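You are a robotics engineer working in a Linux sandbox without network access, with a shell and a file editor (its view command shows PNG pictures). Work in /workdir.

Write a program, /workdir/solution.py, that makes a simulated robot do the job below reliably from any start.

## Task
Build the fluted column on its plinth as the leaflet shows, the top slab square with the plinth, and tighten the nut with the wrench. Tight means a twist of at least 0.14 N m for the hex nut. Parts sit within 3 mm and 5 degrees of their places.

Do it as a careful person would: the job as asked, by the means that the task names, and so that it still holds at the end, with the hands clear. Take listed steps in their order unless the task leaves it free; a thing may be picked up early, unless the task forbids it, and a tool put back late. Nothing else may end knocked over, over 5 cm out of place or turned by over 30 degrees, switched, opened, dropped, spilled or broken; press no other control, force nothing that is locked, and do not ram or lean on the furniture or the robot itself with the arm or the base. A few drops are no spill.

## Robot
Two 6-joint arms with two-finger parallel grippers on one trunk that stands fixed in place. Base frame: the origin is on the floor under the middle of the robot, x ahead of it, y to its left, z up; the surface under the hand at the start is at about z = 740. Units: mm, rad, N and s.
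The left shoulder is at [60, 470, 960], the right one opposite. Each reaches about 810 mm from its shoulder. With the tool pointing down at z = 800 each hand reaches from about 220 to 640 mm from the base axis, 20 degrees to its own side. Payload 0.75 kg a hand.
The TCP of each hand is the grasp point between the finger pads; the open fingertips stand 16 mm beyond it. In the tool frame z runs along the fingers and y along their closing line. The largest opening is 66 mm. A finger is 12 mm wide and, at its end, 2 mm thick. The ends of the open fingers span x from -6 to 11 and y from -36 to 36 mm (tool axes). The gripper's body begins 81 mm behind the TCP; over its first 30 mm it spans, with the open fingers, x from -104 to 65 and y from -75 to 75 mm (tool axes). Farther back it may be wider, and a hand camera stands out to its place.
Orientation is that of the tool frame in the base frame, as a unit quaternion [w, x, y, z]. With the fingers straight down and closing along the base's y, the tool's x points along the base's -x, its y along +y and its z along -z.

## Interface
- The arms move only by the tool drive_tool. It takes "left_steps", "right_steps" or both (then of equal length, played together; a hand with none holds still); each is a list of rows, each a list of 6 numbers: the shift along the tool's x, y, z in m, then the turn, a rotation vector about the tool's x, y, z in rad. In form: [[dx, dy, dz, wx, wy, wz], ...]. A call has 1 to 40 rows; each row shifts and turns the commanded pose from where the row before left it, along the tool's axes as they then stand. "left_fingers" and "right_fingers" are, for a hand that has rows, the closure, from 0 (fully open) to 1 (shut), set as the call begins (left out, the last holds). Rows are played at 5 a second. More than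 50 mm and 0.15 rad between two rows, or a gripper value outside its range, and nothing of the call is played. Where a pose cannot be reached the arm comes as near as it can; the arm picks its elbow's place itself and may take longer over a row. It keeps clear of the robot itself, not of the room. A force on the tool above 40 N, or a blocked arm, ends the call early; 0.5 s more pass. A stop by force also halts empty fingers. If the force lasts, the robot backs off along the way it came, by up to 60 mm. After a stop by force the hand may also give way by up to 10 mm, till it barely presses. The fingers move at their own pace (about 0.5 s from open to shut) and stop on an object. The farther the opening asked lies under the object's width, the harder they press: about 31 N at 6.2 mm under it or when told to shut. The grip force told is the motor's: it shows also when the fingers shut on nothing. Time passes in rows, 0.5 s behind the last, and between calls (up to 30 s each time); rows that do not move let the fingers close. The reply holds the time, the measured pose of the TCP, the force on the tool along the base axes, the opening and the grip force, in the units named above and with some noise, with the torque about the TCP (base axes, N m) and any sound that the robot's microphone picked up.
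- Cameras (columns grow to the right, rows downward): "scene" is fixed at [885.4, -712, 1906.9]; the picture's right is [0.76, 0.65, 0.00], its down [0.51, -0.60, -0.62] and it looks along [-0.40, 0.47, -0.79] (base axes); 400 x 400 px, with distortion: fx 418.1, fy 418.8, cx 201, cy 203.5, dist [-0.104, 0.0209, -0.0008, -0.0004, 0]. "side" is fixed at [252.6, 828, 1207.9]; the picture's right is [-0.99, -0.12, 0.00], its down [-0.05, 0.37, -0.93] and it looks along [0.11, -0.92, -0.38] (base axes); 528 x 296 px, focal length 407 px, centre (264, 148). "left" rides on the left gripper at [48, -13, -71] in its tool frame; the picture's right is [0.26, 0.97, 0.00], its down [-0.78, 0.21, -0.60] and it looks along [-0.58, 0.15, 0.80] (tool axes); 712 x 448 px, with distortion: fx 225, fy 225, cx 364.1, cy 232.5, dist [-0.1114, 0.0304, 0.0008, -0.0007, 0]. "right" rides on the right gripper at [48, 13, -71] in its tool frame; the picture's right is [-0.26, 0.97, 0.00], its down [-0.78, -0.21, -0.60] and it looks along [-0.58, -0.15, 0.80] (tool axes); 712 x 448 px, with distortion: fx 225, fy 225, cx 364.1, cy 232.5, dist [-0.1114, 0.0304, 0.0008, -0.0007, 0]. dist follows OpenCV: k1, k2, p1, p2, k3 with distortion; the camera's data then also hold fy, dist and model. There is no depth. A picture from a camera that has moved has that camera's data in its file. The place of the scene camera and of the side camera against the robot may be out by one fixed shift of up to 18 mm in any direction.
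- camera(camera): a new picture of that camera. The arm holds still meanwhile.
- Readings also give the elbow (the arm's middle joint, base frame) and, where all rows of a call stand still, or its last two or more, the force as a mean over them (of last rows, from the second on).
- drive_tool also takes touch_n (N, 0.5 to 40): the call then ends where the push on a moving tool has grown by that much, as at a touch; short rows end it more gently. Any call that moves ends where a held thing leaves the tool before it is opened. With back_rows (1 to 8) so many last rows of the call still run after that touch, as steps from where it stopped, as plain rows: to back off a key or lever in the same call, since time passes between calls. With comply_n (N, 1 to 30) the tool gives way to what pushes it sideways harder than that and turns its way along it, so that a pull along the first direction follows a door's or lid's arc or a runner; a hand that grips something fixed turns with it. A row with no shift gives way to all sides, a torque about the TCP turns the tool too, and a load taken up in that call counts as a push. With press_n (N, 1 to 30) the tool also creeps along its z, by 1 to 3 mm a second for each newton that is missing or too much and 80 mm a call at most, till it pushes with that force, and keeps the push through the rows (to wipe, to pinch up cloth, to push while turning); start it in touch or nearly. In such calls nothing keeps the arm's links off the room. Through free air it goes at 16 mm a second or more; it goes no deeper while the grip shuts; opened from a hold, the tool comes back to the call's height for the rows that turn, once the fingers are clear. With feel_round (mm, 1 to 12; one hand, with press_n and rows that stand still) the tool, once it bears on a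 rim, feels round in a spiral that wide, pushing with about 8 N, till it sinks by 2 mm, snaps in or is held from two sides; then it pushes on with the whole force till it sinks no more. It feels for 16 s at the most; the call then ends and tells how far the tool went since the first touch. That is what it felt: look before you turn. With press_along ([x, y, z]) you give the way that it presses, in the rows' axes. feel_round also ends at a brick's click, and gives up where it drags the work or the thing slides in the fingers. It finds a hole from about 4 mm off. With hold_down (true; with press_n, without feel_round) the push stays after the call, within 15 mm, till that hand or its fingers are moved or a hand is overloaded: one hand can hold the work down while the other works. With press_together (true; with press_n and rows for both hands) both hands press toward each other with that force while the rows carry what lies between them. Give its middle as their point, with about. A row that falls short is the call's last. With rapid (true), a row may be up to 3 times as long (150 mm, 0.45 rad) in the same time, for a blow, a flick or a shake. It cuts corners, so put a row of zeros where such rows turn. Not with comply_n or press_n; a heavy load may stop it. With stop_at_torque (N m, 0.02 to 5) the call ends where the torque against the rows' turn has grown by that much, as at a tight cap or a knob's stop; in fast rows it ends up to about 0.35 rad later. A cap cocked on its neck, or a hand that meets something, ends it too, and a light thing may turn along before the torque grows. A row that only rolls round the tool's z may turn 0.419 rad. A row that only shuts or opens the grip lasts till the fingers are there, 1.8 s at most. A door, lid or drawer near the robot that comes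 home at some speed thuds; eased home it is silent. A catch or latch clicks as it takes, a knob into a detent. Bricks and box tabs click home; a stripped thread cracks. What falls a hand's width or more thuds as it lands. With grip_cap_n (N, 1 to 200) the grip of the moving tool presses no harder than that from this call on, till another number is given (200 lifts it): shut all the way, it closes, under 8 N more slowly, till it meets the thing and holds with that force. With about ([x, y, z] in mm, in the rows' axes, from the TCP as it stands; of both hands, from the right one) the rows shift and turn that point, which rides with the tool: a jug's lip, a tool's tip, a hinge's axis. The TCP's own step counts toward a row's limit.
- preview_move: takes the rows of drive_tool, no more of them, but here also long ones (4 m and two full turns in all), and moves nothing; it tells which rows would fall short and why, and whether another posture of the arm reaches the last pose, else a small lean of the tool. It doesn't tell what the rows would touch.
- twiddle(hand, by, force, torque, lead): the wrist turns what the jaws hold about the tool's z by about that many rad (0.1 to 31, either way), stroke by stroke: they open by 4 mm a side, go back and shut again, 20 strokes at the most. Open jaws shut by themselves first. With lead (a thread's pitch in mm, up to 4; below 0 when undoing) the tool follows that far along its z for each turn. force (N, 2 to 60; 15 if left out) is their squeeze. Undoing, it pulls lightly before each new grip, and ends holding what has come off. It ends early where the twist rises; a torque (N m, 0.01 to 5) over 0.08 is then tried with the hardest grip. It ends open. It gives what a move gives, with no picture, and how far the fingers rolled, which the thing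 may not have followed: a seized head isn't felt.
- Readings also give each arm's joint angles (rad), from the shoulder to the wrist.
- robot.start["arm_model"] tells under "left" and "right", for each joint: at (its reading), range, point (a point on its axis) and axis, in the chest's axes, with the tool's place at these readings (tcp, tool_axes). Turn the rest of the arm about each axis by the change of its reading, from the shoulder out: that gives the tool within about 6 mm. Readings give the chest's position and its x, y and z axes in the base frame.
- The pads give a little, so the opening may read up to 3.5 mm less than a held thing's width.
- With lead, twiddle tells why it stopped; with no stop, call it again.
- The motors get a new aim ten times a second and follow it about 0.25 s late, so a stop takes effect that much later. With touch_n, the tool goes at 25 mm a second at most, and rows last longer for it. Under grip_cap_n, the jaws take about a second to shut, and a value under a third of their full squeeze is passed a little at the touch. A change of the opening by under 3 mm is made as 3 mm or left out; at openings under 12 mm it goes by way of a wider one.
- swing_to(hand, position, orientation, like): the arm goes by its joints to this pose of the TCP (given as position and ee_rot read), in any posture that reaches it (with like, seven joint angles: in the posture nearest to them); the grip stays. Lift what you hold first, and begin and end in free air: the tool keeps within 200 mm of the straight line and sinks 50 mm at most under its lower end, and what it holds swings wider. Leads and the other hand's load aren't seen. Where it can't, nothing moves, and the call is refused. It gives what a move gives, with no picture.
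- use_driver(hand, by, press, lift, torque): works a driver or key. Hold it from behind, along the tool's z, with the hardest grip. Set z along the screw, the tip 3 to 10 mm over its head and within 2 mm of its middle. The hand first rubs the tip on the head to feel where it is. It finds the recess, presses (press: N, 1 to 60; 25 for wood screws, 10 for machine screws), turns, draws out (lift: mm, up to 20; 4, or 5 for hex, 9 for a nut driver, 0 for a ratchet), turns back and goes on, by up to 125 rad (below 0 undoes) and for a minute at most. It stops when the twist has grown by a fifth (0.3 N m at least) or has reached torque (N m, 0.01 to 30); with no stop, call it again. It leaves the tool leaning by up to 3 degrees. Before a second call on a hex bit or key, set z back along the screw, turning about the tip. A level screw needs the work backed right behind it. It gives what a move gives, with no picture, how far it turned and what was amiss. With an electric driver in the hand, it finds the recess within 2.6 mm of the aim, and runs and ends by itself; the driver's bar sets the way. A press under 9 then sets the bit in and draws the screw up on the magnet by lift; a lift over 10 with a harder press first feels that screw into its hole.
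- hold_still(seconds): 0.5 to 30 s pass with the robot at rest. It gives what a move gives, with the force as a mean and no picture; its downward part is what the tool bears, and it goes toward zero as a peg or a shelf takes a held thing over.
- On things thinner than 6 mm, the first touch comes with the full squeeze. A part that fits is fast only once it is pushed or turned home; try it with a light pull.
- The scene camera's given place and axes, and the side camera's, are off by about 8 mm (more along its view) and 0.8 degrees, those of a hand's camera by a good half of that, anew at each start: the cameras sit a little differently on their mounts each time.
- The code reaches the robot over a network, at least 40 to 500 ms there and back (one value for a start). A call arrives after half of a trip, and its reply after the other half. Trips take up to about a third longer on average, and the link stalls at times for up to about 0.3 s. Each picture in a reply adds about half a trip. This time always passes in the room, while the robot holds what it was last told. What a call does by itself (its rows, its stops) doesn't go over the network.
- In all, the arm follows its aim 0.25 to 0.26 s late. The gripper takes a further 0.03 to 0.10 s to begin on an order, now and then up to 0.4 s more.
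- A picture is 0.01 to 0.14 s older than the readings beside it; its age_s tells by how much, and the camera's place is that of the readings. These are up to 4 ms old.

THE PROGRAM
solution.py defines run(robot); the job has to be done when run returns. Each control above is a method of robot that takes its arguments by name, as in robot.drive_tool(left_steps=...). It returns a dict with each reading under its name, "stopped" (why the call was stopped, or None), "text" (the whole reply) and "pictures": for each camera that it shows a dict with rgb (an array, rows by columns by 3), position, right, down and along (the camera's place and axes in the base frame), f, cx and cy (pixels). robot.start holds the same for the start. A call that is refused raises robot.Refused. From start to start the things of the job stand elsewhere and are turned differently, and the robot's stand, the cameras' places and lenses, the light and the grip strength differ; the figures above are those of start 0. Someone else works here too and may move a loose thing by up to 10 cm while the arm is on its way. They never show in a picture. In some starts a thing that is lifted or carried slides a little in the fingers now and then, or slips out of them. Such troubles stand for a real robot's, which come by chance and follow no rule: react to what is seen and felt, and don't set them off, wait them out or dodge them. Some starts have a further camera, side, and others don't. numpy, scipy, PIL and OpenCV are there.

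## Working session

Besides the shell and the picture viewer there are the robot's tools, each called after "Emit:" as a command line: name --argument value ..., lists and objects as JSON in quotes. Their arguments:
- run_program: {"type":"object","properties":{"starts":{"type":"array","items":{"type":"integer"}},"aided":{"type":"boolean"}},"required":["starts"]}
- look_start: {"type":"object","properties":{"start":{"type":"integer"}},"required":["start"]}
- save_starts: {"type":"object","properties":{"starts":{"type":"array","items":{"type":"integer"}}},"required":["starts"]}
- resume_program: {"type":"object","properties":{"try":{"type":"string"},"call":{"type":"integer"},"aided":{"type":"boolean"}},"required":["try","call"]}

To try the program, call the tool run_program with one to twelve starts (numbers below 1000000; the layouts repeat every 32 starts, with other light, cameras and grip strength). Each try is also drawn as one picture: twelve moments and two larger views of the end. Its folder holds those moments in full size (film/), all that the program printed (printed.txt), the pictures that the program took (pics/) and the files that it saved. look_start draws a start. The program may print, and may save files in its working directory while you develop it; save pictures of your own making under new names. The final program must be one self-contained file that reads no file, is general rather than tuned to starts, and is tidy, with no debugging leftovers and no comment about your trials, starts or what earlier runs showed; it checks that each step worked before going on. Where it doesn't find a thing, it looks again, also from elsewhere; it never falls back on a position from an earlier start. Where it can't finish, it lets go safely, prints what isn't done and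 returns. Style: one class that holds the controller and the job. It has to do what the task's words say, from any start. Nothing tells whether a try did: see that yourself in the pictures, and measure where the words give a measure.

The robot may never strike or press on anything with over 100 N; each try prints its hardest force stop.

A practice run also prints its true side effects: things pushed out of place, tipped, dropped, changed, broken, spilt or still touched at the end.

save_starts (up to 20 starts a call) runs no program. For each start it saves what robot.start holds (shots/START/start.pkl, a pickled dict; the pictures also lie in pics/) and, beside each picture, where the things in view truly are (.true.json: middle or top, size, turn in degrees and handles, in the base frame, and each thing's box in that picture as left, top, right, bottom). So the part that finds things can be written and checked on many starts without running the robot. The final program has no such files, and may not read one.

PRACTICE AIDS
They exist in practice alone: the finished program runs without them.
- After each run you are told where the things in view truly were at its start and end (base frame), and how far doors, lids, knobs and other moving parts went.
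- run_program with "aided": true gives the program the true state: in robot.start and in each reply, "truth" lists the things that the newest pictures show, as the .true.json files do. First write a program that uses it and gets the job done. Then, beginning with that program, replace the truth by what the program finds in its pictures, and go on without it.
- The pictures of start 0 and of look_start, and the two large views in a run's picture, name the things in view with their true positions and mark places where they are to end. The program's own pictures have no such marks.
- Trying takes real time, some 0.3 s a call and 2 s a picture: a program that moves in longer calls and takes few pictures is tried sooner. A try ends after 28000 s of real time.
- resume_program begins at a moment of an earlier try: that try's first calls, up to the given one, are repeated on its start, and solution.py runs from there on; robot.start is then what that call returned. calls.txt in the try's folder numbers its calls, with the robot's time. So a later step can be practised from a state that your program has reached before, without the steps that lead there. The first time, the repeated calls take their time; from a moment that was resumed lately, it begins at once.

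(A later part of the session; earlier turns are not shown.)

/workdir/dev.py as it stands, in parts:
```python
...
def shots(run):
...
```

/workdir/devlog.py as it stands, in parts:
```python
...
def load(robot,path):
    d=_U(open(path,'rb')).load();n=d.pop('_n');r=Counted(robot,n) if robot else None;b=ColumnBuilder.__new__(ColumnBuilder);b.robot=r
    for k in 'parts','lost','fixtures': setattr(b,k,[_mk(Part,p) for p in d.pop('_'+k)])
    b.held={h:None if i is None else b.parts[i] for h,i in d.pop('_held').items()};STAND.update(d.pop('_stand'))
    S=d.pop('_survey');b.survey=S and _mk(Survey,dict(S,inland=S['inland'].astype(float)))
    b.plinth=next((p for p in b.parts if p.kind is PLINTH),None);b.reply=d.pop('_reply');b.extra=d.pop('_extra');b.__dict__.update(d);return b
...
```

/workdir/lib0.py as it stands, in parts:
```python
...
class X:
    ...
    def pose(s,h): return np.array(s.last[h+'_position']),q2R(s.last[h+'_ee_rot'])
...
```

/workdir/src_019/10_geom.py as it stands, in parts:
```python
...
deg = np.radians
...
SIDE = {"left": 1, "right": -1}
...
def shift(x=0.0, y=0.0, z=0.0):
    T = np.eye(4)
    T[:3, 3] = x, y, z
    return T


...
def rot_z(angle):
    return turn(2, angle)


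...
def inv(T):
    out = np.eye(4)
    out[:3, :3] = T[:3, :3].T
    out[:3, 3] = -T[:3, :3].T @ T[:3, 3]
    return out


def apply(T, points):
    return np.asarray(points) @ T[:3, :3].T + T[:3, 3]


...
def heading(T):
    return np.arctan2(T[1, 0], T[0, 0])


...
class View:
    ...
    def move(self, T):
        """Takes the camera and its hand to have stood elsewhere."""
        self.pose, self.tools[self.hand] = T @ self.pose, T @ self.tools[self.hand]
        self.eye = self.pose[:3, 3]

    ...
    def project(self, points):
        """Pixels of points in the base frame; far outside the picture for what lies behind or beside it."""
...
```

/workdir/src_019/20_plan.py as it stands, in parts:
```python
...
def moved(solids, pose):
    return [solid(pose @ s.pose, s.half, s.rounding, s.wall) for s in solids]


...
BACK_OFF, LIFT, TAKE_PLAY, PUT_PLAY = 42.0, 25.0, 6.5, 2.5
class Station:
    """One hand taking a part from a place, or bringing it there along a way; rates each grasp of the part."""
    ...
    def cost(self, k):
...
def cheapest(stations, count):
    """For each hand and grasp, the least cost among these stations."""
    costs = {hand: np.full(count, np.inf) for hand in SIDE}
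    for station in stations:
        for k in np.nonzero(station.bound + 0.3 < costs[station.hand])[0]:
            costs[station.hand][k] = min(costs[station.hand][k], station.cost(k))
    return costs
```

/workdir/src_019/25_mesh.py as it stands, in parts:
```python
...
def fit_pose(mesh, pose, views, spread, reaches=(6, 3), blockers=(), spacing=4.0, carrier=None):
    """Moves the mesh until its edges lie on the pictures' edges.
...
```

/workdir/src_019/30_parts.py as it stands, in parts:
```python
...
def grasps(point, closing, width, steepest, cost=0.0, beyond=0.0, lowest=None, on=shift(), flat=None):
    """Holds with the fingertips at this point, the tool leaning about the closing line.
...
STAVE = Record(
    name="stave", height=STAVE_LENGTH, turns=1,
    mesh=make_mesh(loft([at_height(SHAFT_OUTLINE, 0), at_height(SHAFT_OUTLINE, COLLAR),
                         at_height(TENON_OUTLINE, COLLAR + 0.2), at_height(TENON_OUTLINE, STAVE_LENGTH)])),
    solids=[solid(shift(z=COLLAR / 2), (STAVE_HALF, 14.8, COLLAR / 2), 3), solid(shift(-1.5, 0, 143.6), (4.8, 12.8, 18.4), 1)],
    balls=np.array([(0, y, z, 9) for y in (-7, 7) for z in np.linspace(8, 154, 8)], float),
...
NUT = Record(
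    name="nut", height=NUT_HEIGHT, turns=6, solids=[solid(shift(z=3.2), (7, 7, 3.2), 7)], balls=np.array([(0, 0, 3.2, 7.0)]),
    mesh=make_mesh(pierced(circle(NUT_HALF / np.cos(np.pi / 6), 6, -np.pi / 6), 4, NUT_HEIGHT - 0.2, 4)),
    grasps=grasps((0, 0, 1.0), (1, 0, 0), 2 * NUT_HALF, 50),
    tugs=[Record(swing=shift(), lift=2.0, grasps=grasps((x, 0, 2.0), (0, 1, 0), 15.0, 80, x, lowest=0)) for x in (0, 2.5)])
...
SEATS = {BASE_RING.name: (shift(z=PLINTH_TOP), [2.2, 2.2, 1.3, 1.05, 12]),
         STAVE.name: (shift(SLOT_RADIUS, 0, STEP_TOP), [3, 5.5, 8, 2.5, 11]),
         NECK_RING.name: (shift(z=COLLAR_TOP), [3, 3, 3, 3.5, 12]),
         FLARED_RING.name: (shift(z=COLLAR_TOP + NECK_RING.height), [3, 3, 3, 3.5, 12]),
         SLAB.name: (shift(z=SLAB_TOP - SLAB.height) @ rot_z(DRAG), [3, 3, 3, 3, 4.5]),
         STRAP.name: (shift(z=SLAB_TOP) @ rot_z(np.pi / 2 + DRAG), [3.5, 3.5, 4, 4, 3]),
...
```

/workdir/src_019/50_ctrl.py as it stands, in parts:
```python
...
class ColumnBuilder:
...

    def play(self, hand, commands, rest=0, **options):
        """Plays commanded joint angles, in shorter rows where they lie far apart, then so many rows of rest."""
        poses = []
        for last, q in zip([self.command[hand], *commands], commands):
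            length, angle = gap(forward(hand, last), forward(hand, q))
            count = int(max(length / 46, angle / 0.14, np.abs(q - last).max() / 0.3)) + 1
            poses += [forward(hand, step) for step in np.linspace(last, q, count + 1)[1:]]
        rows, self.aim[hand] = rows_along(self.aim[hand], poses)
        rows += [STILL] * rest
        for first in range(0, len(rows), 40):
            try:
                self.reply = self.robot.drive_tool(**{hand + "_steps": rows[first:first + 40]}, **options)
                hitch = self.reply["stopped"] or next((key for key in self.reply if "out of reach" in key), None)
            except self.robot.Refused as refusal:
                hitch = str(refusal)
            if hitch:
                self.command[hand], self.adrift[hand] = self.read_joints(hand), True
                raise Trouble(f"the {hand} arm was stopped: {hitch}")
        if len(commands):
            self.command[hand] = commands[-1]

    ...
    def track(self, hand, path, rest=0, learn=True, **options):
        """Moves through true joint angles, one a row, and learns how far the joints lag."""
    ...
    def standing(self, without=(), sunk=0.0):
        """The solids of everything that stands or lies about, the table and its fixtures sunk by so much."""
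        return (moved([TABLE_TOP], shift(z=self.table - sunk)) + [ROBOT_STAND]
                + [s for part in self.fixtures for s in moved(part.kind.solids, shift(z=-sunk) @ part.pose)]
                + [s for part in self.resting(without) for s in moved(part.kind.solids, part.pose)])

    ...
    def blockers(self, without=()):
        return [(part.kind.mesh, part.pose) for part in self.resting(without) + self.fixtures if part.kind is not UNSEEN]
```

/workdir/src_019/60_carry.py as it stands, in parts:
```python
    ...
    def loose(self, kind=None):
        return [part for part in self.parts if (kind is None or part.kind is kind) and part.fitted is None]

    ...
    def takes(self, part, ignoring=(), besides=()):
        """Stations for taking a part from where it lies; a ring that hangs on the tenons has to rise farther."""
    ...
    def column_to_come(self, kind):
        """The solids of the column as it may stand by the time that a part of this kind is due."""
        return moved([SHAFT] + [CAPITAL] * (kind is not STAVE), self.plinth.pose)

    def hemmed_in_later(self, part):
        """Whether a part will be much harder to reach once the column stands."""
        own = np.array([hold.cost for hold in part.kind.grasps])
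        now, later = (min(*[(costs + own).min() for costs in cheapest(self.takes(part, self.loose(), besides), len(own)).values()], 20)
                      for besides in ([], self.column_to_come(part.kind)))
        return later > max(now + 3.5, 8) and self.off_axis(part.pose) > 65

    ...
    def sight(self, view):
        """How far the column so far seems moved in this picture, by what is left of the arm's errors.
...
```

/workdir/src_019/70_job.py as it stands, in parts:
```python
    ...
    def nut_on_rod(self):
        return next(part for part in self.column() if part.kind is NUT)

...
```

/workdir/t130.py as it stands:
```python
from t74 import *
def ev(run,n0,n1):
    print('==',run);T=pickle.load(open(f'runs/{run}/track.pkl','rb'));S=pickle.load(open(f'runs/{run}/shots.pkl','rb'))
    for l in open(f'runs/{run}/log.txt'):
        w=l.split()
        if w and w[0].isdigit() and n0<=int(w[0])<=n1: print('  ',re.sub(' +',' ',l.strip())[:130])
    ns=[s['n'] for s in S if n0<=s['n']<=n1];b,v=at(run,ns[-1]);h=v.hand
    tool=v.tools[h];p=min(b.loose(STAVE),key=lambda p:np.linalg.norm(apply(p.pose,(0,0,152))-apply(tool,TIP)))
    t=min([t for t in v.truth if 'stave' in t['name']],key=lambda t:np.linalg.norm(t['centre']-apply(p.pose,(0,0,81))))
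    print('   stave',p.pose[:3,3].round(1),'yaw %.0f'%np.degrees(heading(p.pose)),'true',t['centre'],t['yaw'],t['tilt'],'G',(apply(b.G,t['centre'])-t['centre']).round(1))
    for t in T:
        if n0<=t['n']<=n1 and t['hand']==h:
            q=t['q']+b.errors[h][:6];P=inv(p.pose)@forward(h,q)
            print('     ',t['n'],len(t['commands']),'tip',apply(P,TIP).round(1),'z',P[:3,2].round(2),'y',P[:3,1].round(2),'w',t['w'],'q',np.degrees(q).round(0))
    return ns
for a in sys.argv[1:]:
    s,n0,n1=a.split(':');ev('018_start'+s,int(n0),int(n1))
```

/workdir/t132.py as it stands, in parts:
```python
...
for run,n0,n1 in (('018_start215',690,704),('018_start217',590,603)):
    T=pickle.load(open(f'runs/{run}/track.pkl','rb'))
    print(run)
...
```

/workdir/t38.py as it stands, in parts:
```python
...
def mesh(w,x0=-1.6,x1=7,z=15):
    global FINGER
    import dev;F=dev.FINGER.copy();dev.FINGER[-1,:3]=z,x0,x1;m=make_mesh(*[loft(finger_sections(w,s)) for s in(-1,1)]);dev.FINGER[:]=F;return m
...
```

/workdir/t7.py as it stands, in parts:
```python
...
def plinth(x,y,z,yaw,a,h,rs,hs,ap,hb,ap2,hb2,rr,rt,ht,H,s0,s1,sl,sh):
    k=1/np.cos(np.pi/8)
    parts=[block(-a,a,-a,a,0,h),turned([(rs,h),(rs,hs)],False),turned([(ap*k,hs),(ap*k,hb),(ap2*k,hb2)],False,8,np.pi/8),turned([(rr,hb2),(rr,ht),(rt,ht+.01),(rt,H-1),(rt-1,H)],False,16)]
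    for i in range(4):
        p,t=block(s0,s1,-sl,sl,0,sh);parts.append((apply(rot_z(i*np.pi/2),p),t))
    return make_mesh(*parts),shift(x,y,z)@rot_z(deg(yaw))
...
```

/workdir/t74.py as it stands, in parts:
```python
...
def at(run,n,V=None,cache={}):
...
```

```bash
cd /workdir && awk '/^----.* 588s/{f=1} f' runs/019_start228/log.txt | grep -v "free_hand\|still_there\| guide " | sed -E 's/ +/ /g; s/flared.*strap\[[^]]*\]//' | cut -c1-170 | head -70
```

```text
---- 333 588s cpu 47 next: ['fit the stave']
 333 588s set_aside [] False
 339 606s check stave score 0.69 n168 moved [ 0.6 0.7 1. 0. 0. -0.7]
 341 608s check stave score 0.71 n355 moved [ 0.1 0.4 0.2 0. 0.1 -0.2]
 ~~ call 343 heard thud
Looking again, because the stave is not between the fingers.
---- 343 613s cpu 52 next: ['fit the stave'] (in doubt)
 412 732s take_stock 20 views fitted 8 missing [] | stave[630, 48, 819]  stave[385, -7, 767] nut[421, -98, 746]
 412 732s set_aside [] False
 416 761s check stave score 0.60 n183 moved [-1.5 -0.4 0. -0. 0. -2.8]
 418 764s check stave score 0.61 n360 moved [-0. 0. 0.1 -0. 0. 1. ]
 421 769s take stave left w6.0 lean -30 cost 21.4 width 12.2 at [629. 47. 738.]
 425 778s let_go off [ 83.9 -34.2 -1.5 0.4 0.7 -0.1] 
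 425 778s tug_clear stave
 425 778s set_aside [] False
 429 784s check stave score 0.64 n163 moved [-1.7 0.4 1.4 0. -0. -0.5]
 431 786s check stave score 0.62 n342 moved [-0. 0.4 0.2 0. -0. 0.2]
 433 790s take stave left w6.0 lean -30 cost 20.4 width 12.2 at [628. 47. 738.]
 437 799s let_go off [ 85.5 -33.2 -0.3 0.2 0.5 0.1] 
 437 799s tug_clear stave
 437 799s set_aside [] False
 441 805s check stave score 0.60 n161 moved [-1.3 0.6 1.4 0.1 -0. -1.1]
 443 807s check stave score 0.58 n333 moved [-0.4 0.3 0.1 0. -0. 0.6]
 445 811s take stave left w6.0 lean -30 cost 22.5 width 12.2 at [628. 47. 738.]
 449 820s let_go off [ 84.6 -32.7 0.7 -0.1 0. 0.1] 
 449 820s tug_clear stave
 449 820s set_aside [] False
 453 826s check stave score 0.60 n165 moved [-0.9 -0.9 2.6 0. -0. -0.9]
 455 829s check stave score 0.41 n341 moved [ 1.3 -0.5 -1.1 0. -0. -1.2]
 457 832s take stave left w6.0 lean -30 cost 22.0 width 12.2 at [629. 45. 738.]
 461 842s let_go off [ 84. -30.3 -0. -0.1 -0. 1.3] 
 461 842s tug_clear stave
 461 842s set_aside [] False
 465 847s check stave score 0.63 n165 moved [-1.5 1.2 1.4 -0. 0. 0.5]
 467 850s check stave score 0.65 n320 moved [-0.7 0.4 0.3 -0. -0. 0.2]
 469 853s take stave left w6.0 lean -20 cost 21.7 width 12.2 at [628. 47. 738.]
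 473 863s let_go off [ 83.3 -35.6 1. 0.3 0.4 -0.6] 
 473 863s tug_clear stave
 473 863s set_aside [] False
 477 868s check stave score 0.64 n161 moved [-0.8 -0.2 0.6 -0.2 -0.7 0.5]
 479 871s check stave score 0.63 n335 moved [-0.2 0.1 0.1 -0. 0. 0.3]
 481 874s take stave left w6.0 lean -30 cost 22.9 width 12.2 at [628. 47. 738.]
 485 884s let_go off [ 83.3 -35.8 -0. -0.1 0.3 0. ] 
 485 884s tug_clear stave
 485 884s set_aside [] False
 489 891s check stave score 0.70 n185 moved [-2.8 1.8 1.6 0. -0. -0.6]
 491 893s check stave score 0.69 n391 moved [-0.3 0.1 -0. -0. 0. 0.2]
 493 897s take stave left w6.0 lean -30 cost 22.5 width 12.2 at [626. 48. 738.]
 497 903s let_go off [ 15.2 -15.9 -0.9 0.7 0.9 0.3] 
 497 903s tug_clear stave
Looking again, because the stave could not be fetched.
---- 497 903s cpu 83 next: ['fit the stave'] (in doubt)
 565 1023s take_stock 20 views fitted 8 missing ['stave'] | stave[630, 48, 819]  nut[421, -99, 746]
 565 1023s set_aside [] False
 570 1052s check stave score 0.49 n204 moved [-0.8 -0.4 0.6 -0. 0. -1. ]
 572 1055s check stave score 0.52 n427 moved [-0.9 -0.1 0.5 -0. 0. 0.4]
 574 1059s take stave left w6.0 lean 30 cost 21.9 width 11.5 at [628. 47. 739.]
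 578 1068s let_go off [ 80.7 -30.4 -2.3 0.3 0.9 2.5] 
 578 1068s tug_clear stave
 578 1068s set_aside [] False
 583 1082s check stave score 0.51 n207 moved [ 3.4 -2. -0. -0. -0. -2. ]
 585 1085s check stave score 0.55 n427 moved [ 1.4 -0.1 1.1 -0.1 -0. -0.3]
 587 1089s take stave left w6.0 lean 30 cost 22.0 width 11.5 at [625. 47. 737.]
 591 1096s let_go off [ 47.8 -19.7 4.4 -0. -1.1 3. ] 
 591 1096s tug_clear stave
 591 1096s set_aside [] False
 595 1106s check stave score 0.62 n202 moved [ 2.2 1. -2.5 -0.1 0. -3.4]
 597 1108s check stave score 0.63 n417 moved [ 1. -0.9 -0.4 -0.1 0.1 -1.1]
 599 1112s take stave left w6.0 lean -40 cost 21.0 width 11.5 at [629. 47. 738.]
 603 1122s let_go off [ 84.5 -32.8 -1.6 0.4 0.6 -0.3] 
```

View /workdir/runs/019_start228/film.png

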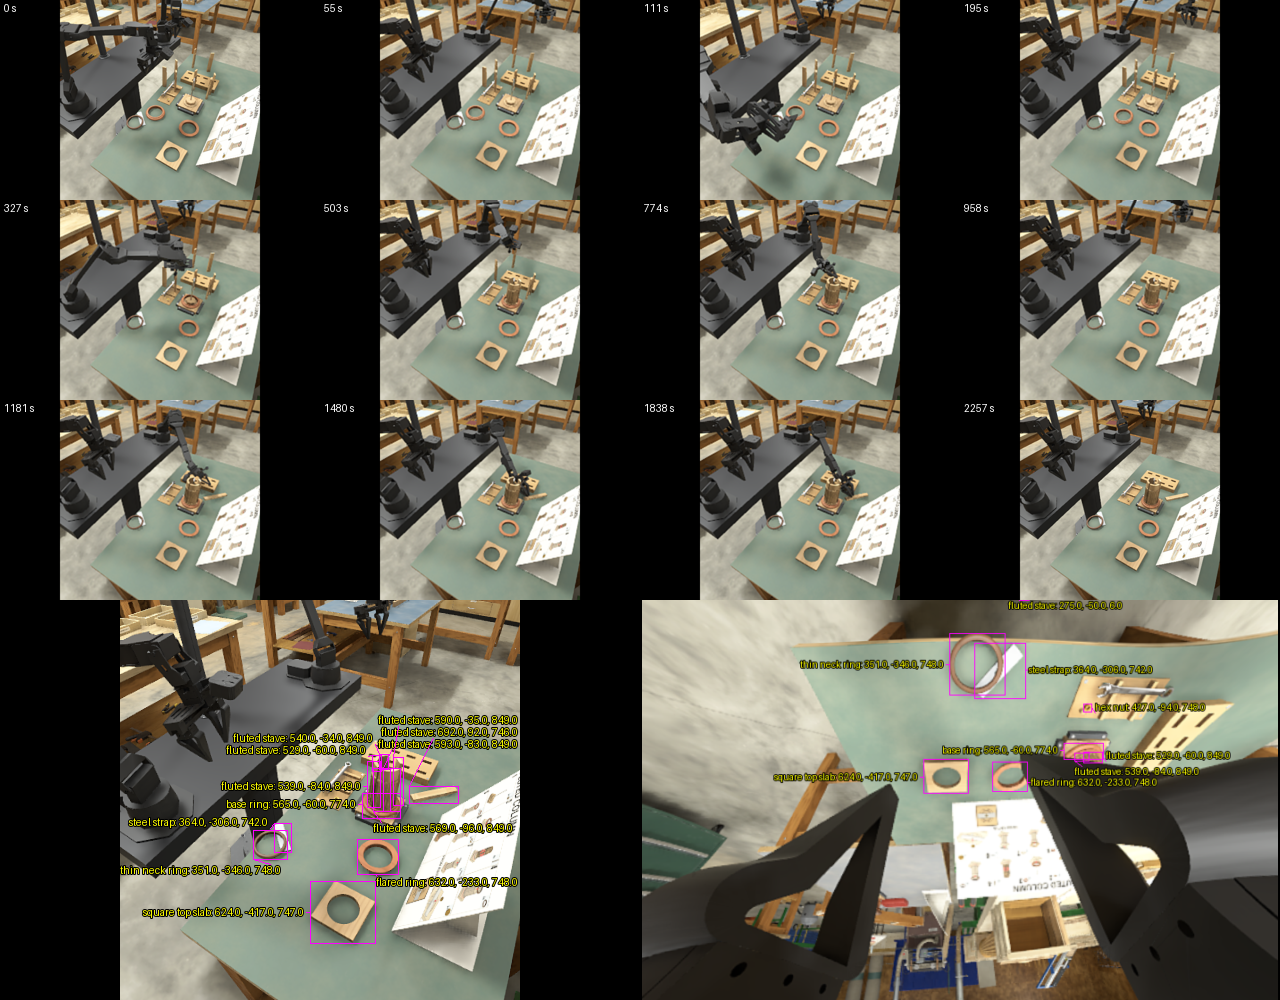

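```bash
cd /workdir && awk '/^----.* 613s/{exit} {print}' runs/019_start228/log.txt | grep -v "free_hand\|still_there\| guide \| gauge \| check " | sed -E 's/ +/ /g' | cut -c1-420; sed -i "s/'018_start'/'019_start'/; s/^    t=min(\[t for t in v.truth.*$//; s/,'true',t\['centre'\].*$/)/" t130.py; python3 t130.py 228:334:343; cat t74.py
```

```text
/workdir/runs/019_start228
---- 0 0s cpu 1 next: ['fit the base ring'] (in doubt)
 70 121s find_workplace plinth [558.7 -64.7 737.4] G [0. 0. 0.] fixtures [('leaflet', [834.0, -201.0]), ('rack', [530.0, 176.0]), ('tool board', [403.0, -34.0])]
 70 121s take_stock 20 views fitted 1 missing [] | stave[543, 345, 819] stave[414, 337, 819] stave[361, 124, 819] stave[521, 80, 819] stave[420, 2, 824] stave[632, 99, 819] stave[330, 11, 819] stave[630, 48, 818] flared[626, -238, 745] top sl[617, -422, 745] neck r[344, -351, 746]/ base r[407, -233, 749] spanne[377, -12, 759] strap[357, -310, 741] nut[421, -99, 746]
Looking again, because the base ring is not where it was expected.
---- 78 146s cpu 16 next: ['fit the base ring'] (in doubt)
 146 263s take_stock 20 views fitted 1 missing [] | stave[413, 337, 819] stave[543, 345, 819] stave[361, 124, 819] stave[330, 11, 819] stave[420, 2, 824] stave[521, 80, 819] stave[632, 99, 819] stave[630, 48, 819] flared[625, -238, 746] top sl[617, -422, 745] neck r[344, -351, 746]/ base r[462, -232, 749] spanne[377, -14, 759] strap[356, -310, 742] nut[421, -99, 746]
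 156 293s take base ring right w15.5 lean -30 cost 5.7 width 12.9 at [ 463. -232. 739.]
 172 320s let_go off [ 0.3 -0.8 -0.1 -0.3 -0.2 1. ] 
---- 172 320s cpu 31 next: ['fit the stave']
 181 336s take stave right w9.6 lean -40 cost 3.4 width 8.9 at [419. 1. 743.]
 195 357s let_go off [-0.2 0.2 0.5 0.3 0. -0.2] 
---- 195 357s cpu 34 next: ['fit the stave']
 204 375s take stave right w9.6 lean -40 cost 3.1 width 8.9 at [329. 11. 739.]
 217 396s let_go off [ 0.7 0.9 2.2 -0.8 0.2 -0.5] 
---- 217 396s cpu 36 next: ['fit the stave']
 229 417s take stave left w9.6 lean -50 cost 6.0 width 8.9 at [543. 344. 739.]
 248 445s let_go off [ 0.5 -0.9 -0.9 0.6 0.1 -2.8] 
---- 248 445s cpu 38 next: ['fit the stave']
 259 467s take stave right w9.6 lean -50 cost 7.1 width 8.9 at [520. 80. 738.]
 275 490s let_go off [-0.8 0.3 0.2 -0.2 0.1 -0. ] 
---- 275 490s cpu 40 next: ['fit the stave']
 287 512s take stave left w9.6 lean -50 cost 7.5 width 8.9 at [414. 337. 739.]
 308 544s let_go off [-0.3 -0.8 1.5 1. 0. 0.1] 
---- 308 544s cpu 43 next: ['fit the stave']
 317 562s take stave left w9.6 lean -60 cost 11.8 width 8.9 at [631. 97. 738.]
 333 588s let_go off [ 0.2 -0.4 0.8 0.4 0.5 -3. ] 
---- 333 588s cpu 47 next: ['fit the stave']
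 333 588s set_aside [] False
 ~~ call 343 heard thud
Looking again, because the stave is not between the fingers.
== 019_start228
   339 606s check stave score 0.69 n168 moved [ 0.6 0.7 1. 0. 0. -0.7]
   341 608s check stave score 0.71 n355 moved [ 0.1 0.4 0.2 0. 0.1 -0.2]
   stave [360.8 125.3 739.3] yaw 48
      336 0 tip [  -4.7 -227.8  216.7] z [-0.64 -0.59 -0.5 ] y [ 0.68 -0.73 -0.  ] w 56.2 q [ 34.  50.  49.  59.  56. -79.]
      338 21 tip [ 30.4  17.  129.2] z [-0.76 -0.41 -0.5 ] y [-0.    0.77 -0.64] w 56.2 q [ 20.  26. 114.  74.  64.  -2.]
      340 4 tip [ 13.7   8.8 118.3] z [-0.76 -0.41 -0.5 ] y [-0.    0.77 -0.64] w 56.2 q [ 23.  28. 113.  77.  62.  -3.]
      342 6 tip [ -0.4   0.4 109.4] z [-0.77 -0.41 -0.5 ] y [ 0.    0.77 -0.64] w 56.2 q [ 25.  30. 112.  78.  60.  -3.]
      343 0 tip [ -0.3  -1.  108.7] z [-0.77 -0.41 -0.49] y [ 0.    0.77 -0.64] w 0.0 q [ 25.  30. 112.  79.  60.  -3.]
from dev import *
exec(open('devlog.py').read())
import re
def at(run,n,V=None,cache={}):
    if run not in cache: cache.clear();cache[run]=(shots(run),pickle.load(open(f'runs/{run}/shots.pkl','rb')))
    V,S=cache[run];i=[s['n'] for s in S].index(n)
    ck=max(int(f.split('_')[-1][:-4]) for f in glob.glob(f'runs/{run}/ck_*.pkl') if int(f.split('_')[-1][:-4])<n)
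    if ck==0: ck=min(c for c in (int(f.split('_')[-1][:-4]) for f in glob.glob(f'runs/{run}/ck_*.pkl')) if c)
    b=load(None,f'runs/{run}/ck_{ck}.pkl');b.parts=[];b.held={h:None for h in SIDE}
    for nme,P,ih,h,ft in S[i]['parts']:
        p=Part(KINDS[nme],P);p.in_hand=ih;p.fitted=ft;b.parts.append(p)
        if h: b.held[h[0]]=p
    b.plinth=b.parts[0];import copy;return b,copy.copy(V[i])
if __name__=='__main__':
  for s in sys.argv[1:]:
    run='015_start'+s;step=None
    for l in open(f'runs/{run}/log.txt'):
        if l.startswith('----'): step=l.split("['")[-1].split("'")[0]
        if ' let_go ' in l and 'stave' not in step:
            n=int(l.split()[0]);b,v=at(run,n);P=[p for p in b.loose() if b.off_axis(p.pose)<10]
            if not P: continue
            p=P[0];v.move(inv(b.sight(v)))
            f=best_fit(p.kind.mesh,[p.pose],[v],[1.2,1.2,1.5,.02,.02,.04],b.blockers([p]))
            print(s,n,p.kind.name,'score %.2f n%d'%(f.score,f.count),six(inv(p.pose)@f.pose).round(1),l.split('TRUE')[-1].strip())
```

```bash
cd /workdir && for s in 230 235; do echo == $s; awk '/next: \[.fit the neck/{exit} {print}' runs/019_start$s/log.txt | grep -v "free_hand\|still_there\| guide \| gauge \| check \|^----" | sed -E 's/ +/ /g; s/(flared|top sl|neck r|spanne|strap|nut)\[[^]]*\]\/? ?//g; s/; the comm.*//' | cut -c1-230; done
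```

```text
== 230
/workdir/runs/019_start230
 70 119s find_workplace plinth [517.1 -8.6 739.6] G [0. 0. 0.] fixtures [('leaflet', [796.0, -269.0]), ('rack', [487.0, 232.0]), ('tool board', [362.0, 21.0])]
 70 119s take_stock 20 views fitted 1 missing [] | stave[654, 328, 821] stave[783, 204, 820] stave[502, 109, 821] stave[428, 347, 821] stave[668, -6, 821] stave[312, 253, 821] stave[641, 106, 821] stave[630, 51, 821] base r[335, -
 80 148s take base ring right w15.5 lean -30 cost 5.0 width 14.5 at [ 335. -218. 741.]
 96 176s let_go off [ 0.2 0.2 -0.1 -0.2 0.2 1.4] 
 105 194s take stave right w27.0 lean -60 cost 19.5 width 26.1 at [668. -6. 740.]
 115 212s let_go off [ 0.2 -0.2 -0.2 0.4 0.3 0.6] 
 124 229s take stave right w9.6 lean -40 cost 2.9 width 8.6 at [ 408. -196. 741.]
 137 249s let_go off [-0. 0.6 2.2 -0.7 0.1 -0.9] 
 149 271s take stave left w9.6 lean -40 cost 3.0 width 8.6 at [427. 347. 740.]
 171 304s let_go off [0.1 0.1 0.2 0.2 0.2 0.3] 
 183 325s take stave left w9.6 lean -40 cost 3.2 width 8.6 at [653. 329. 740.]
 199 349s let_go off [-0.4 0.5 0.4 -0.4 -0.2 1. ] 
 208 364s take stave left w9.6 lean -40 cost 4.9 width 8.6 at [500. 110. 741.]
 229 403s watch dist 156 elev 35 az-own 126
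 244 421s let_go off [ 0.2 0.5 0. -0.3 0.1 0.4] 
 256 445s take stave left w9.6 lean 40 cost 5.7 width 8.6 at [313. 252. 742.]
 282 492s let_go off [ 1.7 1.9 3.6 -0.6 -0.7 1.5] 
 294 519s take stave left w28.8 lean -70 cost 23.2 width 27.7 at [783. 205. 740.]
Looking again, because the stave did not stay where it was put.
 377 666s take_stock 20 views fitted 7 missing ['nut'] | stave[641, 106, 821] stave[630, 51, 821] stave[349, -83, 752]/
 390 701s take stave left w31.2 lean 40 cost 17.7 width 30.4 at [642. 107. 740.]
 398 717s let_go off [ 0.6 -0.3 0.6 -0.3 2.2 1.3] 
 409 738s take stave right w9.6 lean -70 cost 5.6 width 8.6 at [319. 168. 741.]
 433 783s let_go off [ 0.5 -5.2 1.8 1. -0.6 -0.3] 
 444 806s take stave left w27.0 lean -50 cost 20.7 width 26.1 at [630. 53. 740.]
 452 822s let_go off [-1.7 -2.4 2.2 -0.4 -1.4 -0.3] 
 463 840s take stave right w9.6 lean -30 cost 4.3 width 8.6 at [ 408. -151. 742.]
 477 861s let_go off [-0.7 0.2 0.5 0.3 0.2 2.7] 
 !! call 489 drive_tool stopped in row 4 (right hand): the held thing left the tool
Looking again, because the right arm was stopped: stopped in row 4 (right hand): the held thing left the tool
 560 1003s take_stock 20 views fitted 9 missing [] | stave[356, -87, 752]/ 
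Looking again, because the stave is not between the fingers.
 641 1154s take_stock 20 views fitted 9 missing [] | stave[344, -86, 752]/ 
 650 1183s take stave right w31.2 lean 20 cost 12.4 width 29.7 at [ 319. -161. 750.]
 659 1199s let_go off [ 1.9 -1.2 0.1 0. -0.7 -0.8] 
 669 1216s take stave right w9.6 lean -40 cost 7.1 width 8.6 at [ 412. -196. 740.]
 684 1237s let_go off [-0.7 0. -0.4 0.5 0.2 0.4] 
== 235
/workdir/runs/019_start235
Looking again, because the plinth is not to be seen.
 138 234s find_workplace plinth [461.9 40.5 739.6] G [0. 0. 0.] fixtures [('leaflet', [771.0, -151.0]), ('rack', [432.0, 280.0]), ('tool board', [307.0, 71.0])]
 138 234s take_stock 20 views fitted 1 missing [] | stave[643, 360, 820] stave[418, 427, 821] stave[588, 97, 821] stave[440, 165, 821] stave[330, 379, 820] stave[279, 233, 821] base r[293, -157, 751] stave[435, 137, 747] stave[307
 147 266s take stave left w31.2 lean -20 cost 7.3 width 30.0 at [ 321. -153. 775.]
 !! call 155 drive_tool stopped in row 8 (left hand): the held thing left the tool
Looking again, because the left arm was stopped: stopped in row 8 (left hand): the held thing left the tool
 241 440s take_stock 20 views fitted 1 missing [] | stave[418, 428, 820] stave[643, 360, 820] stave[589, 97, 820] stave[279, 233, 820] stave[440, 164, 821] stave[330, 379, 820] base r[293, -157, 751] stave[435, 137, 747] stave[596
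 254 480s take base ring right w15.5 lean -30 cost 6.0 width 14.1 at [ 293. -158. 740.]
 283 526s let_go off [ 0.5 0.5 -0.1 -0.3 -0. 0.6] 
 294 547s take stave left w9.6 lean -20 cost 2.6 width 8.7 at [278. 233. 742.]
 310 570s let_go off [-0.4 0.8 3. -0.4 0.1 0.1] 
 320 587s take stave left w9.6 lean 20 cost 2.7 width 8.7 at [330. 380. 742.]
 341 628s let_go off [ 0.2 -0. 0.8 0.5 -0.2 0.3] 
 352 652s take stave left w9.6 lean 20 cost 2.8 width 8.6 at [418. 428. 742.]
 374 686s let_go off [ 0.7 -0.9 3.8 0.4 -0.2 0.1] 
 385 705s take stave left w9.6 lean -40 cost 3.2 width 8.6 at [439. 164. 741.]
 403 733s let_go off [ 0.3 -0.7 0.3 0.2 0.1 -0.6] 
 413 750s take stave left w9.6 lean -20 cost 3.4 width 8.7 at [641. 361. 741.]
 429 776s let_go off [ 0.6 -1.3 2.7 0.5 -0.2 -0.2] 
 440 800s take stave left w31.2 lean -30 cost 11.3 width 30.1 at [587. 98. 742.]
 449 820s let_go off [ 1. -0. 0.4 0.1 -0.3 0.5] 
 461 839s take stave left w9.6 lean -40 cost 4.2 width 8.7 at [501. 438. 740.]
 485 871s watch dist 175 elev 35 az-own 153
 501 891s let_go off [-0.3 0.1 0.6 -0.4 -0.1 -0.2] 
 512 922s take stave left w31.2 lean -10 cost 11.6 width 30.1 at [353. 142. 748.]
 520 938s let_go off [ 2.7 -2.1 -1.4 -0.1 -0.5 1.3] 
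 530 958s take stave left w31.2 lean -30 cost 10.9 width 30.1 at [370. 604. 749.]
 538 974s let_go off [ 0.4 -0.2 0.1 -0.3 0.3 -0. ] 
 547 990s take stave left w9.6 lean -10 cost 4.8 width 8.7 at [408. 482. 742.]
 575 1029s watch dist 190 elev 35 az-own 137
 602 1061s let_go off [ 0.4 1.1 0.4 0.2 -0.1 1.7] 
Looking again, because the stave is not between the fingers.
 683 1219s take_stock 20 views fitted 9 missing [] | stave[591, 515, 750]/ 
 683 1219s set_aside [] False
 695 1264s take stave left w6.0 lean -40 cost 11.1 width 11.6 at [544. 580. 753.]
 699 1271s let_go off [-5.7 9.1 6.4 0.5 2.7 -9.6] 
 699 1271s tug_clear stave
 699 1271s set_aside [] False
Looking again, because there is no way to carry the stave.
 768 1407s take_stock 20 views fitted 9 missing [] | stave[594, 515, 747] 
 780 1443s take stave left w31.2 lean 0 cost 13.6 width 30.1 at [551. 587. 749.]
 794 1467s let_go off [ 1.7 -1.1 0.1 -0.1 1.5 1.4] 
 806 1490s take stave right w9.6 lean -40 cost 7.6 width 8.6 at [ 324. -147. 741.]
 827 1524s let_go off [-1.5 0.5 0.4 0. 0.6 2.5] 
```

```bash
cd /workdir && cat > t133.py <<'E'
from t74 import *
import time
def slot_cost(b,k,near,holds):
    slot=b.plinth.pose@rot_z(k*np.pi/4)@SEATS['stave'][0]
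    solids=[s for d in near for s in moved(STAVE.solids,b.plinth.pose@rot_z((k+d)*np.pi/4)@SEATS['stave'][0])]+b.standing(b.loose()+[p for p in b.parts if p.kind is STAVE],sunk=4)
    best=(99,'')
    for drop,extra in ((3,0),(10,1)):
        way=[slot@shift(22,0,34)]*2+[slot@shift(-0.8,0,22),slot@shift(-0.7,0,drop)]
        for h in SIDE:
            st=Station(h,holds,way,solids,PUT_PLAY,extra)
            for i in np.argsort(st.bound):
                if st.bound[i]+holds.grasps[i].cost<best[0] and st.cost(i)+holds.grasps[i].cost<best[0]: best=(st.cost(i)+holds.grasps[i].cost,'%s%.0f%+.0f'%(h[0],holds.grasps[i].width,np.degrees(holds.grasps[i].lean)))
    return '%4.1f %-7s'%best
for run,ck in ('019_start228',172),('019_start230',96):
  b=load(None,f'runs/{run}/ck_{ck}.pkl')
  old=Record(grasps=grasps((-1.5,0,152),(1,0,0),9.6,70)+STAVE.grasps[30:])
  for name,holds in ('new',STAVE),('old',old):
    t=time.time();print(run,name)
    for k in range(8): print('  ',k*45,*[slot_cost(b,k,n,holds) for n in ([],[-1],[1],[-1,1])])
    print(time.time()-t)
b=load(None,'runs/019_start228/ck_172.pkl')
own=np.array([h.cost for h in STAVE.grasps])
for p in b.loose(STAVE):
    o=[]
    for ign,bes in ((),[]),(b.loose(),[]),(b.loose(),b.column_to_come(STAVE)):
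        c=cheapest(b.takes(p,ign,bes),len(own));h=min(c,key=lambda h:(c[h]+own).min());i=(c[h]+own).argmin()
        o.append('%5.1f %s%.0f%+.0f'%((c[h]+own)[i],h[0],STAVE.grasps[i].width,np.degrees(STAVE.grasps[i].lean)))
    print(p.pose[:3,3].round(),'%.0f'%np.degrees(heading(p.pose)),o,b.hemmed_in_later(p))
E
python3 t133.py
```

```text
019_start228 new
   0  4.0 r31+10  99.0          4.7 r10-70  99.0        
   45  3.4 l10-50   3.7 l10-50   5.3 l10-50   5.3 l10-50 
   90  2.2 r10-60   2.5 r10-60   4.1 r10-50   4.1 r10-50 
   135  1.7 r10-40   1.8 r10-30   2.6 r10-30   2.6 r10-30 
   180  1.8 r10-50   1.9 r10-40   2.9 r10-30   2.9 r10-30 
   225  4.3 r31-20   6.5 l10-50   4.9 l10-50   6.5 l10-50 
   270  1.7 r10-50   2.6 r10-30   1.8 r10-40   2.6 r10-30 
   315  1.7 r10-40   2.8 r10-30   1.8 r10-40   2.8 r10-30 
0.5775578022003174
019_start228 old
   0  3.7 r10-70   8.6 r10-70   3.7 r10-70   8.6 r10-70 
   45  2.4 l10-50   2.5 l10-50   4.1 l10-50   4.1 l10-50 
   90  2.1 r10-60   2.2 r10-60   3.8 r10-50   3.8 r10-50 
   135  1.6 r10-30   1.7 r10-30   2.3 r10-30   2.3 r10-30 
   180  1.7 r10-40   1.8 r10-40   2.7 r10-30   2.7 r10-30 
   225  3.3 l10-50   5.0 l10-50   3.4 l10-50   5.0 l10-50 
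   270  1.6 r10-40   2.4 r10-30   1.6 r10-40   2.4 r10-30 
   315  1.6 r10-40   2.6 r10-30   1.7 r10-40   2.6 r10-30 
0.5318164825439453
019_start230 new
   0  2.8 r10-70   3.5 l10-70   3.1 r10-70   6.1 r10-60 
   45  1.7 l10-40   1.8 l10-40   3.0 l10-40   3.0 l10-40 
   90  1.8 l10-50   2.0 l10-40   3.2 l10-40   3.2 l10-40 
   135  1.7 r10-40   1.8 r10-40   2.7 r10-30   2.7 r10-30 
   180  1.7 r10-50   1.9 r10-40   2.0 l10-40   2.8 r10-30 
   225  1.7 l10-40   3.0 l10-40   1.8 l10-40   3.0 l10-40 
   270  1.7 r10-50   2.9 r10-30   1.9 r10-40   2.9 r10-30 
   315  1.7 r10-40   2.7 r10-30   1.8 r10-40   2.7 r10-30 
0.5487978458404541
019_start230 old
   0  2.7 r10-70   3.0 l10-70   2.7 r10-70   4.6 r10-60 
   45  1.6 l10-40   1.7 l10-40   2.8 l10-40   2.8 l10-40 
   90  1.8 l10-50   1.8 l10-50   3.1 l10-40   3.1 l10-40 
   135  1.6 r10-40   1.7 r10-40   2.5 r10-30   2.5 r10-30 
   180  1.6 r10-40   1.7 r10-40   1.8 l10-50   2.6 r10-30 
   225  1.6 l10-40   2.8 l10-40   1.7 l10-40   2.8 l10-40 
   270  1.6 r10-40   2.6 r10-30   1.7 r10-40   2.6 r10-30 
   315  1.6 r10-40   2.5 r10-30   1.7 r10-40   2.5 r10-30 
0.4876987934112549
[413. 337. 738.] -4 ['  1.1 l10+0', '  1.1 l10+0', '  1.1 l10+0'] False
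[543. 345. 738.] 123 ['  1.3 l10+10', '  1.3 l10+10', '  1.3 l10+10'] False
[361. 124. 738.] 49 ['  1.2 l10-10', '  1.2 l10-10', '  1.2 l10-10'] False
[330.  11. 738.] 94 ['  1.5 l10-20', '  1.5 l10-20', '  1.5 l10-20'] False
[420.   2. 743.] 29 ['  1.5 l10-30', '  1.5 l10-30', '  1.5 l10-30'] False
[521.  80. 738.] -7 ['  1.9 l10-40', '  1.9 l10-40', '  1.9 l10-40'] False
[632.  99. 738.] -154 ['  2.2 l10-50', '  2.2 l10-50', '  2.2 l10-50'] False
[630.  48. 738.] 3 [' 11.1 l29-60', ' 11.1 l29-70', ' 12.0 l27-50'] False
```

```bash
cd /workdir && cat > t134.py <<'E'
from t74 import *
run='019_start229';tiles=[]
S=pickle.load(open(f'runs/{run}/shots.pkl','rb'));print([(s['n'],s['view']['hand'][0]) for s in S if 640<s['n']<740])
for n in 656,668,670,679+2,683,704,735,850,887:
    b,v=at(run,n);nut=b.nut_on_rod();L=b.sight(v);v.move(inv(L))
    fits=[fit_pose(NUT.mesh,nut.pose@rot_z(a),[v],[0.7,0.7,1.5,0.03,0.03,0.001],(5,3,2),b.blockers([nut])) for a in deg(np.arange(-30,30,5))]
    print(n,v.hand,'nut %.0f'%np.degrees(heading(nut.pose)),' '.join('%.2f'%f.score for f in fits))
    u=v.project(apply(nut.pose,NUT.mesh.middle)[None])[0][0] if isinstance(v.project(apply(nut.pose,NUT.mesh.middle)[None]),tuple) else v.project(apply(nut.pose,NUT.mesh.middle)[None])[0]
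    x,y=int(u[0]),int(u[1]);im=cv2.resize(v.rgb[max(y-22,0):y+22,max(x-22,0):x+22],(352,352),interpolation=cv2.INTER_CUBIC);cv2.putText(im,str(n),(5,20),0,0.7,(255,0,0),2);tiles.append(im)
cv2.imwrite('v/a.png',np.vstack([np.hstack(tiles[i:i+3]) for i in (0,3,6)])[:,:,::-1])
T=pickle.load(open(f'runs/{run}/track.pkl','rb'))
for t in T:
    if 886<=t['n']: print(t['n'],t['hand'],len(t['commands']),t['held'],t['w'],np.degrees(t['q']).round())
E
python3 t134.py; for s in 224 225 226 227 230 231 232 233 234; do echo "== $s"; awk '/next: \[.tighten/{f=1} f' runs/019_start$s/log.txt | grep "on_flats\|twist_felt\|spot_nut\|recount\|take " | sed -E 's/ +/ /g; s/nut unseen.*//; s/strap unseen//; s/unseen//' | awk '/take/{printf "[%s lean %s] ",$5,$8} /on_flats/{printf "%s%s ", substr($4,1,1), (p!="t")?$(NF-2):""; p=""} /twist_felt/{printf "%s@%s", $4,$6; p="t"} /spot_nut/{printf "b%s ",$6} /recount/{printf "=%s | ",$5}'; echo; done
```

```text
[(643, 'r'), (646, 'r'), (647, 'l'), (651, 'r'), (652, 'l'), (655, 'r'), (656, 'l'), (658, 'r'), (659, 'l'), (661, 'r'), (662, 'l'), (664, 'r'), (665, 'l'), (667, 'r'), (668, 'l'), (670, 'l'), (671, 'r'), (672, 'l'), (675, 'r'), (676, 'l'), (680, 'r'), (681, 'l'), (683, 'l'), (684, 'r'), (685, 'l'), (690, 'r'), (691, 'l'), (701, 'r'), (702, 'l'), (704, 'l'), (705, 'r'), (706, 'l'), (709, 'r'), (710, 'l'), (714, 'r'), (715, 'l'), (717, 'l'), (718, 'r'), (719, 'l'), (724, 'r'), (725, 'l'), (732, 'r'), (733, 'l'), (735, 'l')]
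656 left nut -150 0.47 0.47 0.50 0.53 0.57 0.56 0.58 0.62 0.60 0.56 0.53 0.54
668 left nut -21 0.50 0.47 0.45 0.51 0.52 0.48 0.47 0.46 0.46 0.51 0.52 0.48
670 left nut -36 0.52 0.53 0.48 0.45 0.41 0.42 0.49 0.54 0.55 0.56 0.51 0.54
681 left nut -19 0.35 0.39 0.32 0.38 0.39 0.38 0.39 0.37 0.36 0.36 0.38 0.35
683 left nut -19 0.43 0.43 0.49 0.51 0.51 0.55 0.53 0.55 0.55 0.49 0.48 0.45
704 left nut -19 0.46 0.48 0.52 0.55 0.57 0.58 0.59 0.58 0.56 0.58 0.51 0.45
735 left nut -19 0.47 0.47 0.50 0.52 0.57 0.60 0.56 0.57 0.55 0.55 0.49 0.49
850 left nut -19 0.56 0.57 0.58 0.61 0.60 0.61 0.56 0.53 0.49 0.46 0.47 0.50
887 left nut -19 0.50 0.54 0.52 0.52 0.50 0.51 0.44 0.41 0.43 0.43 0.46 0.49
886 right 16 spanner 12.2 [ 46.  48.  42.  -2. 125. -19.]
892 left 18 None 65.5 [ 16. -30. 111.   0.  84.   4.]
894 right 16 spanner 12.4 [ 15. -29. 112.   4.  83.   2.]
== 224
[left lean -10] Fradial+43 b5 =0 | Fradial+43 b6 =0 | Fradial+44 b5 =0 | Tradial+42 0.13@0T 0.11@15T 0.11@32T 0.19@50T b4 =67 | Tradial+36 0.31@67T 0.41@80T b4 =87 | 
== 225
[left lean 10] Fradial-1 b-6 =0 | Tradial-1 0.08@0T 0.12@14T 0.12@31T 0.25@48T 0.41@64T 0.45@79F b-10 =85 | Tradial-25 0.49@85T b-5 =87 | 
== 226
[left lean -10] Tradial+1 0.07@0T 0.04@15T b3 =27 | Tradial+34 0.18@27T 0.21@40T 0.26@57T 0.27@74T b4 =85 | 
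== 227
[left lean 0] Tradial+4 0.10@0T 0.06@14T 0.24@32T 0.17@48T 0.18@65T b2 =71 | Tradial-7 0.34@71T 0.30@82T b2 =90 | [left lean 0] 
== 230

== 231
[right lean 0] Tradial+14 0.05@0T 0.02@15T -0.04@32T b4 =42 | Tradial+31 0.16@42T 0.13@57T 0.20@74T 0.20@87T b2 =95 | 
== 232
[left lean -10] Tradial-7 -0.01@0T 0.04@16T b3 =27 | Tradial+26 0.07@27T 0.22@41T 0.24@58T 0.27@74T b2 =85 | 
== 233
[left lean -10] Tradial+5 -0.04@0T -0.00@16T 0.10@33T b1 =42 | Fradial+25 b4 =42 | Tradial+24 0.18@42T 0.29@55T 0.26@71T b6 =87 | 
== 234
[left lean -10] Tradial+5 -0.04@0T 0.02@15T 0.15@32T b2 =42 | Tradial+23 0.16@42T 0.27@56T 0.34@71T b16 =70 | 
```

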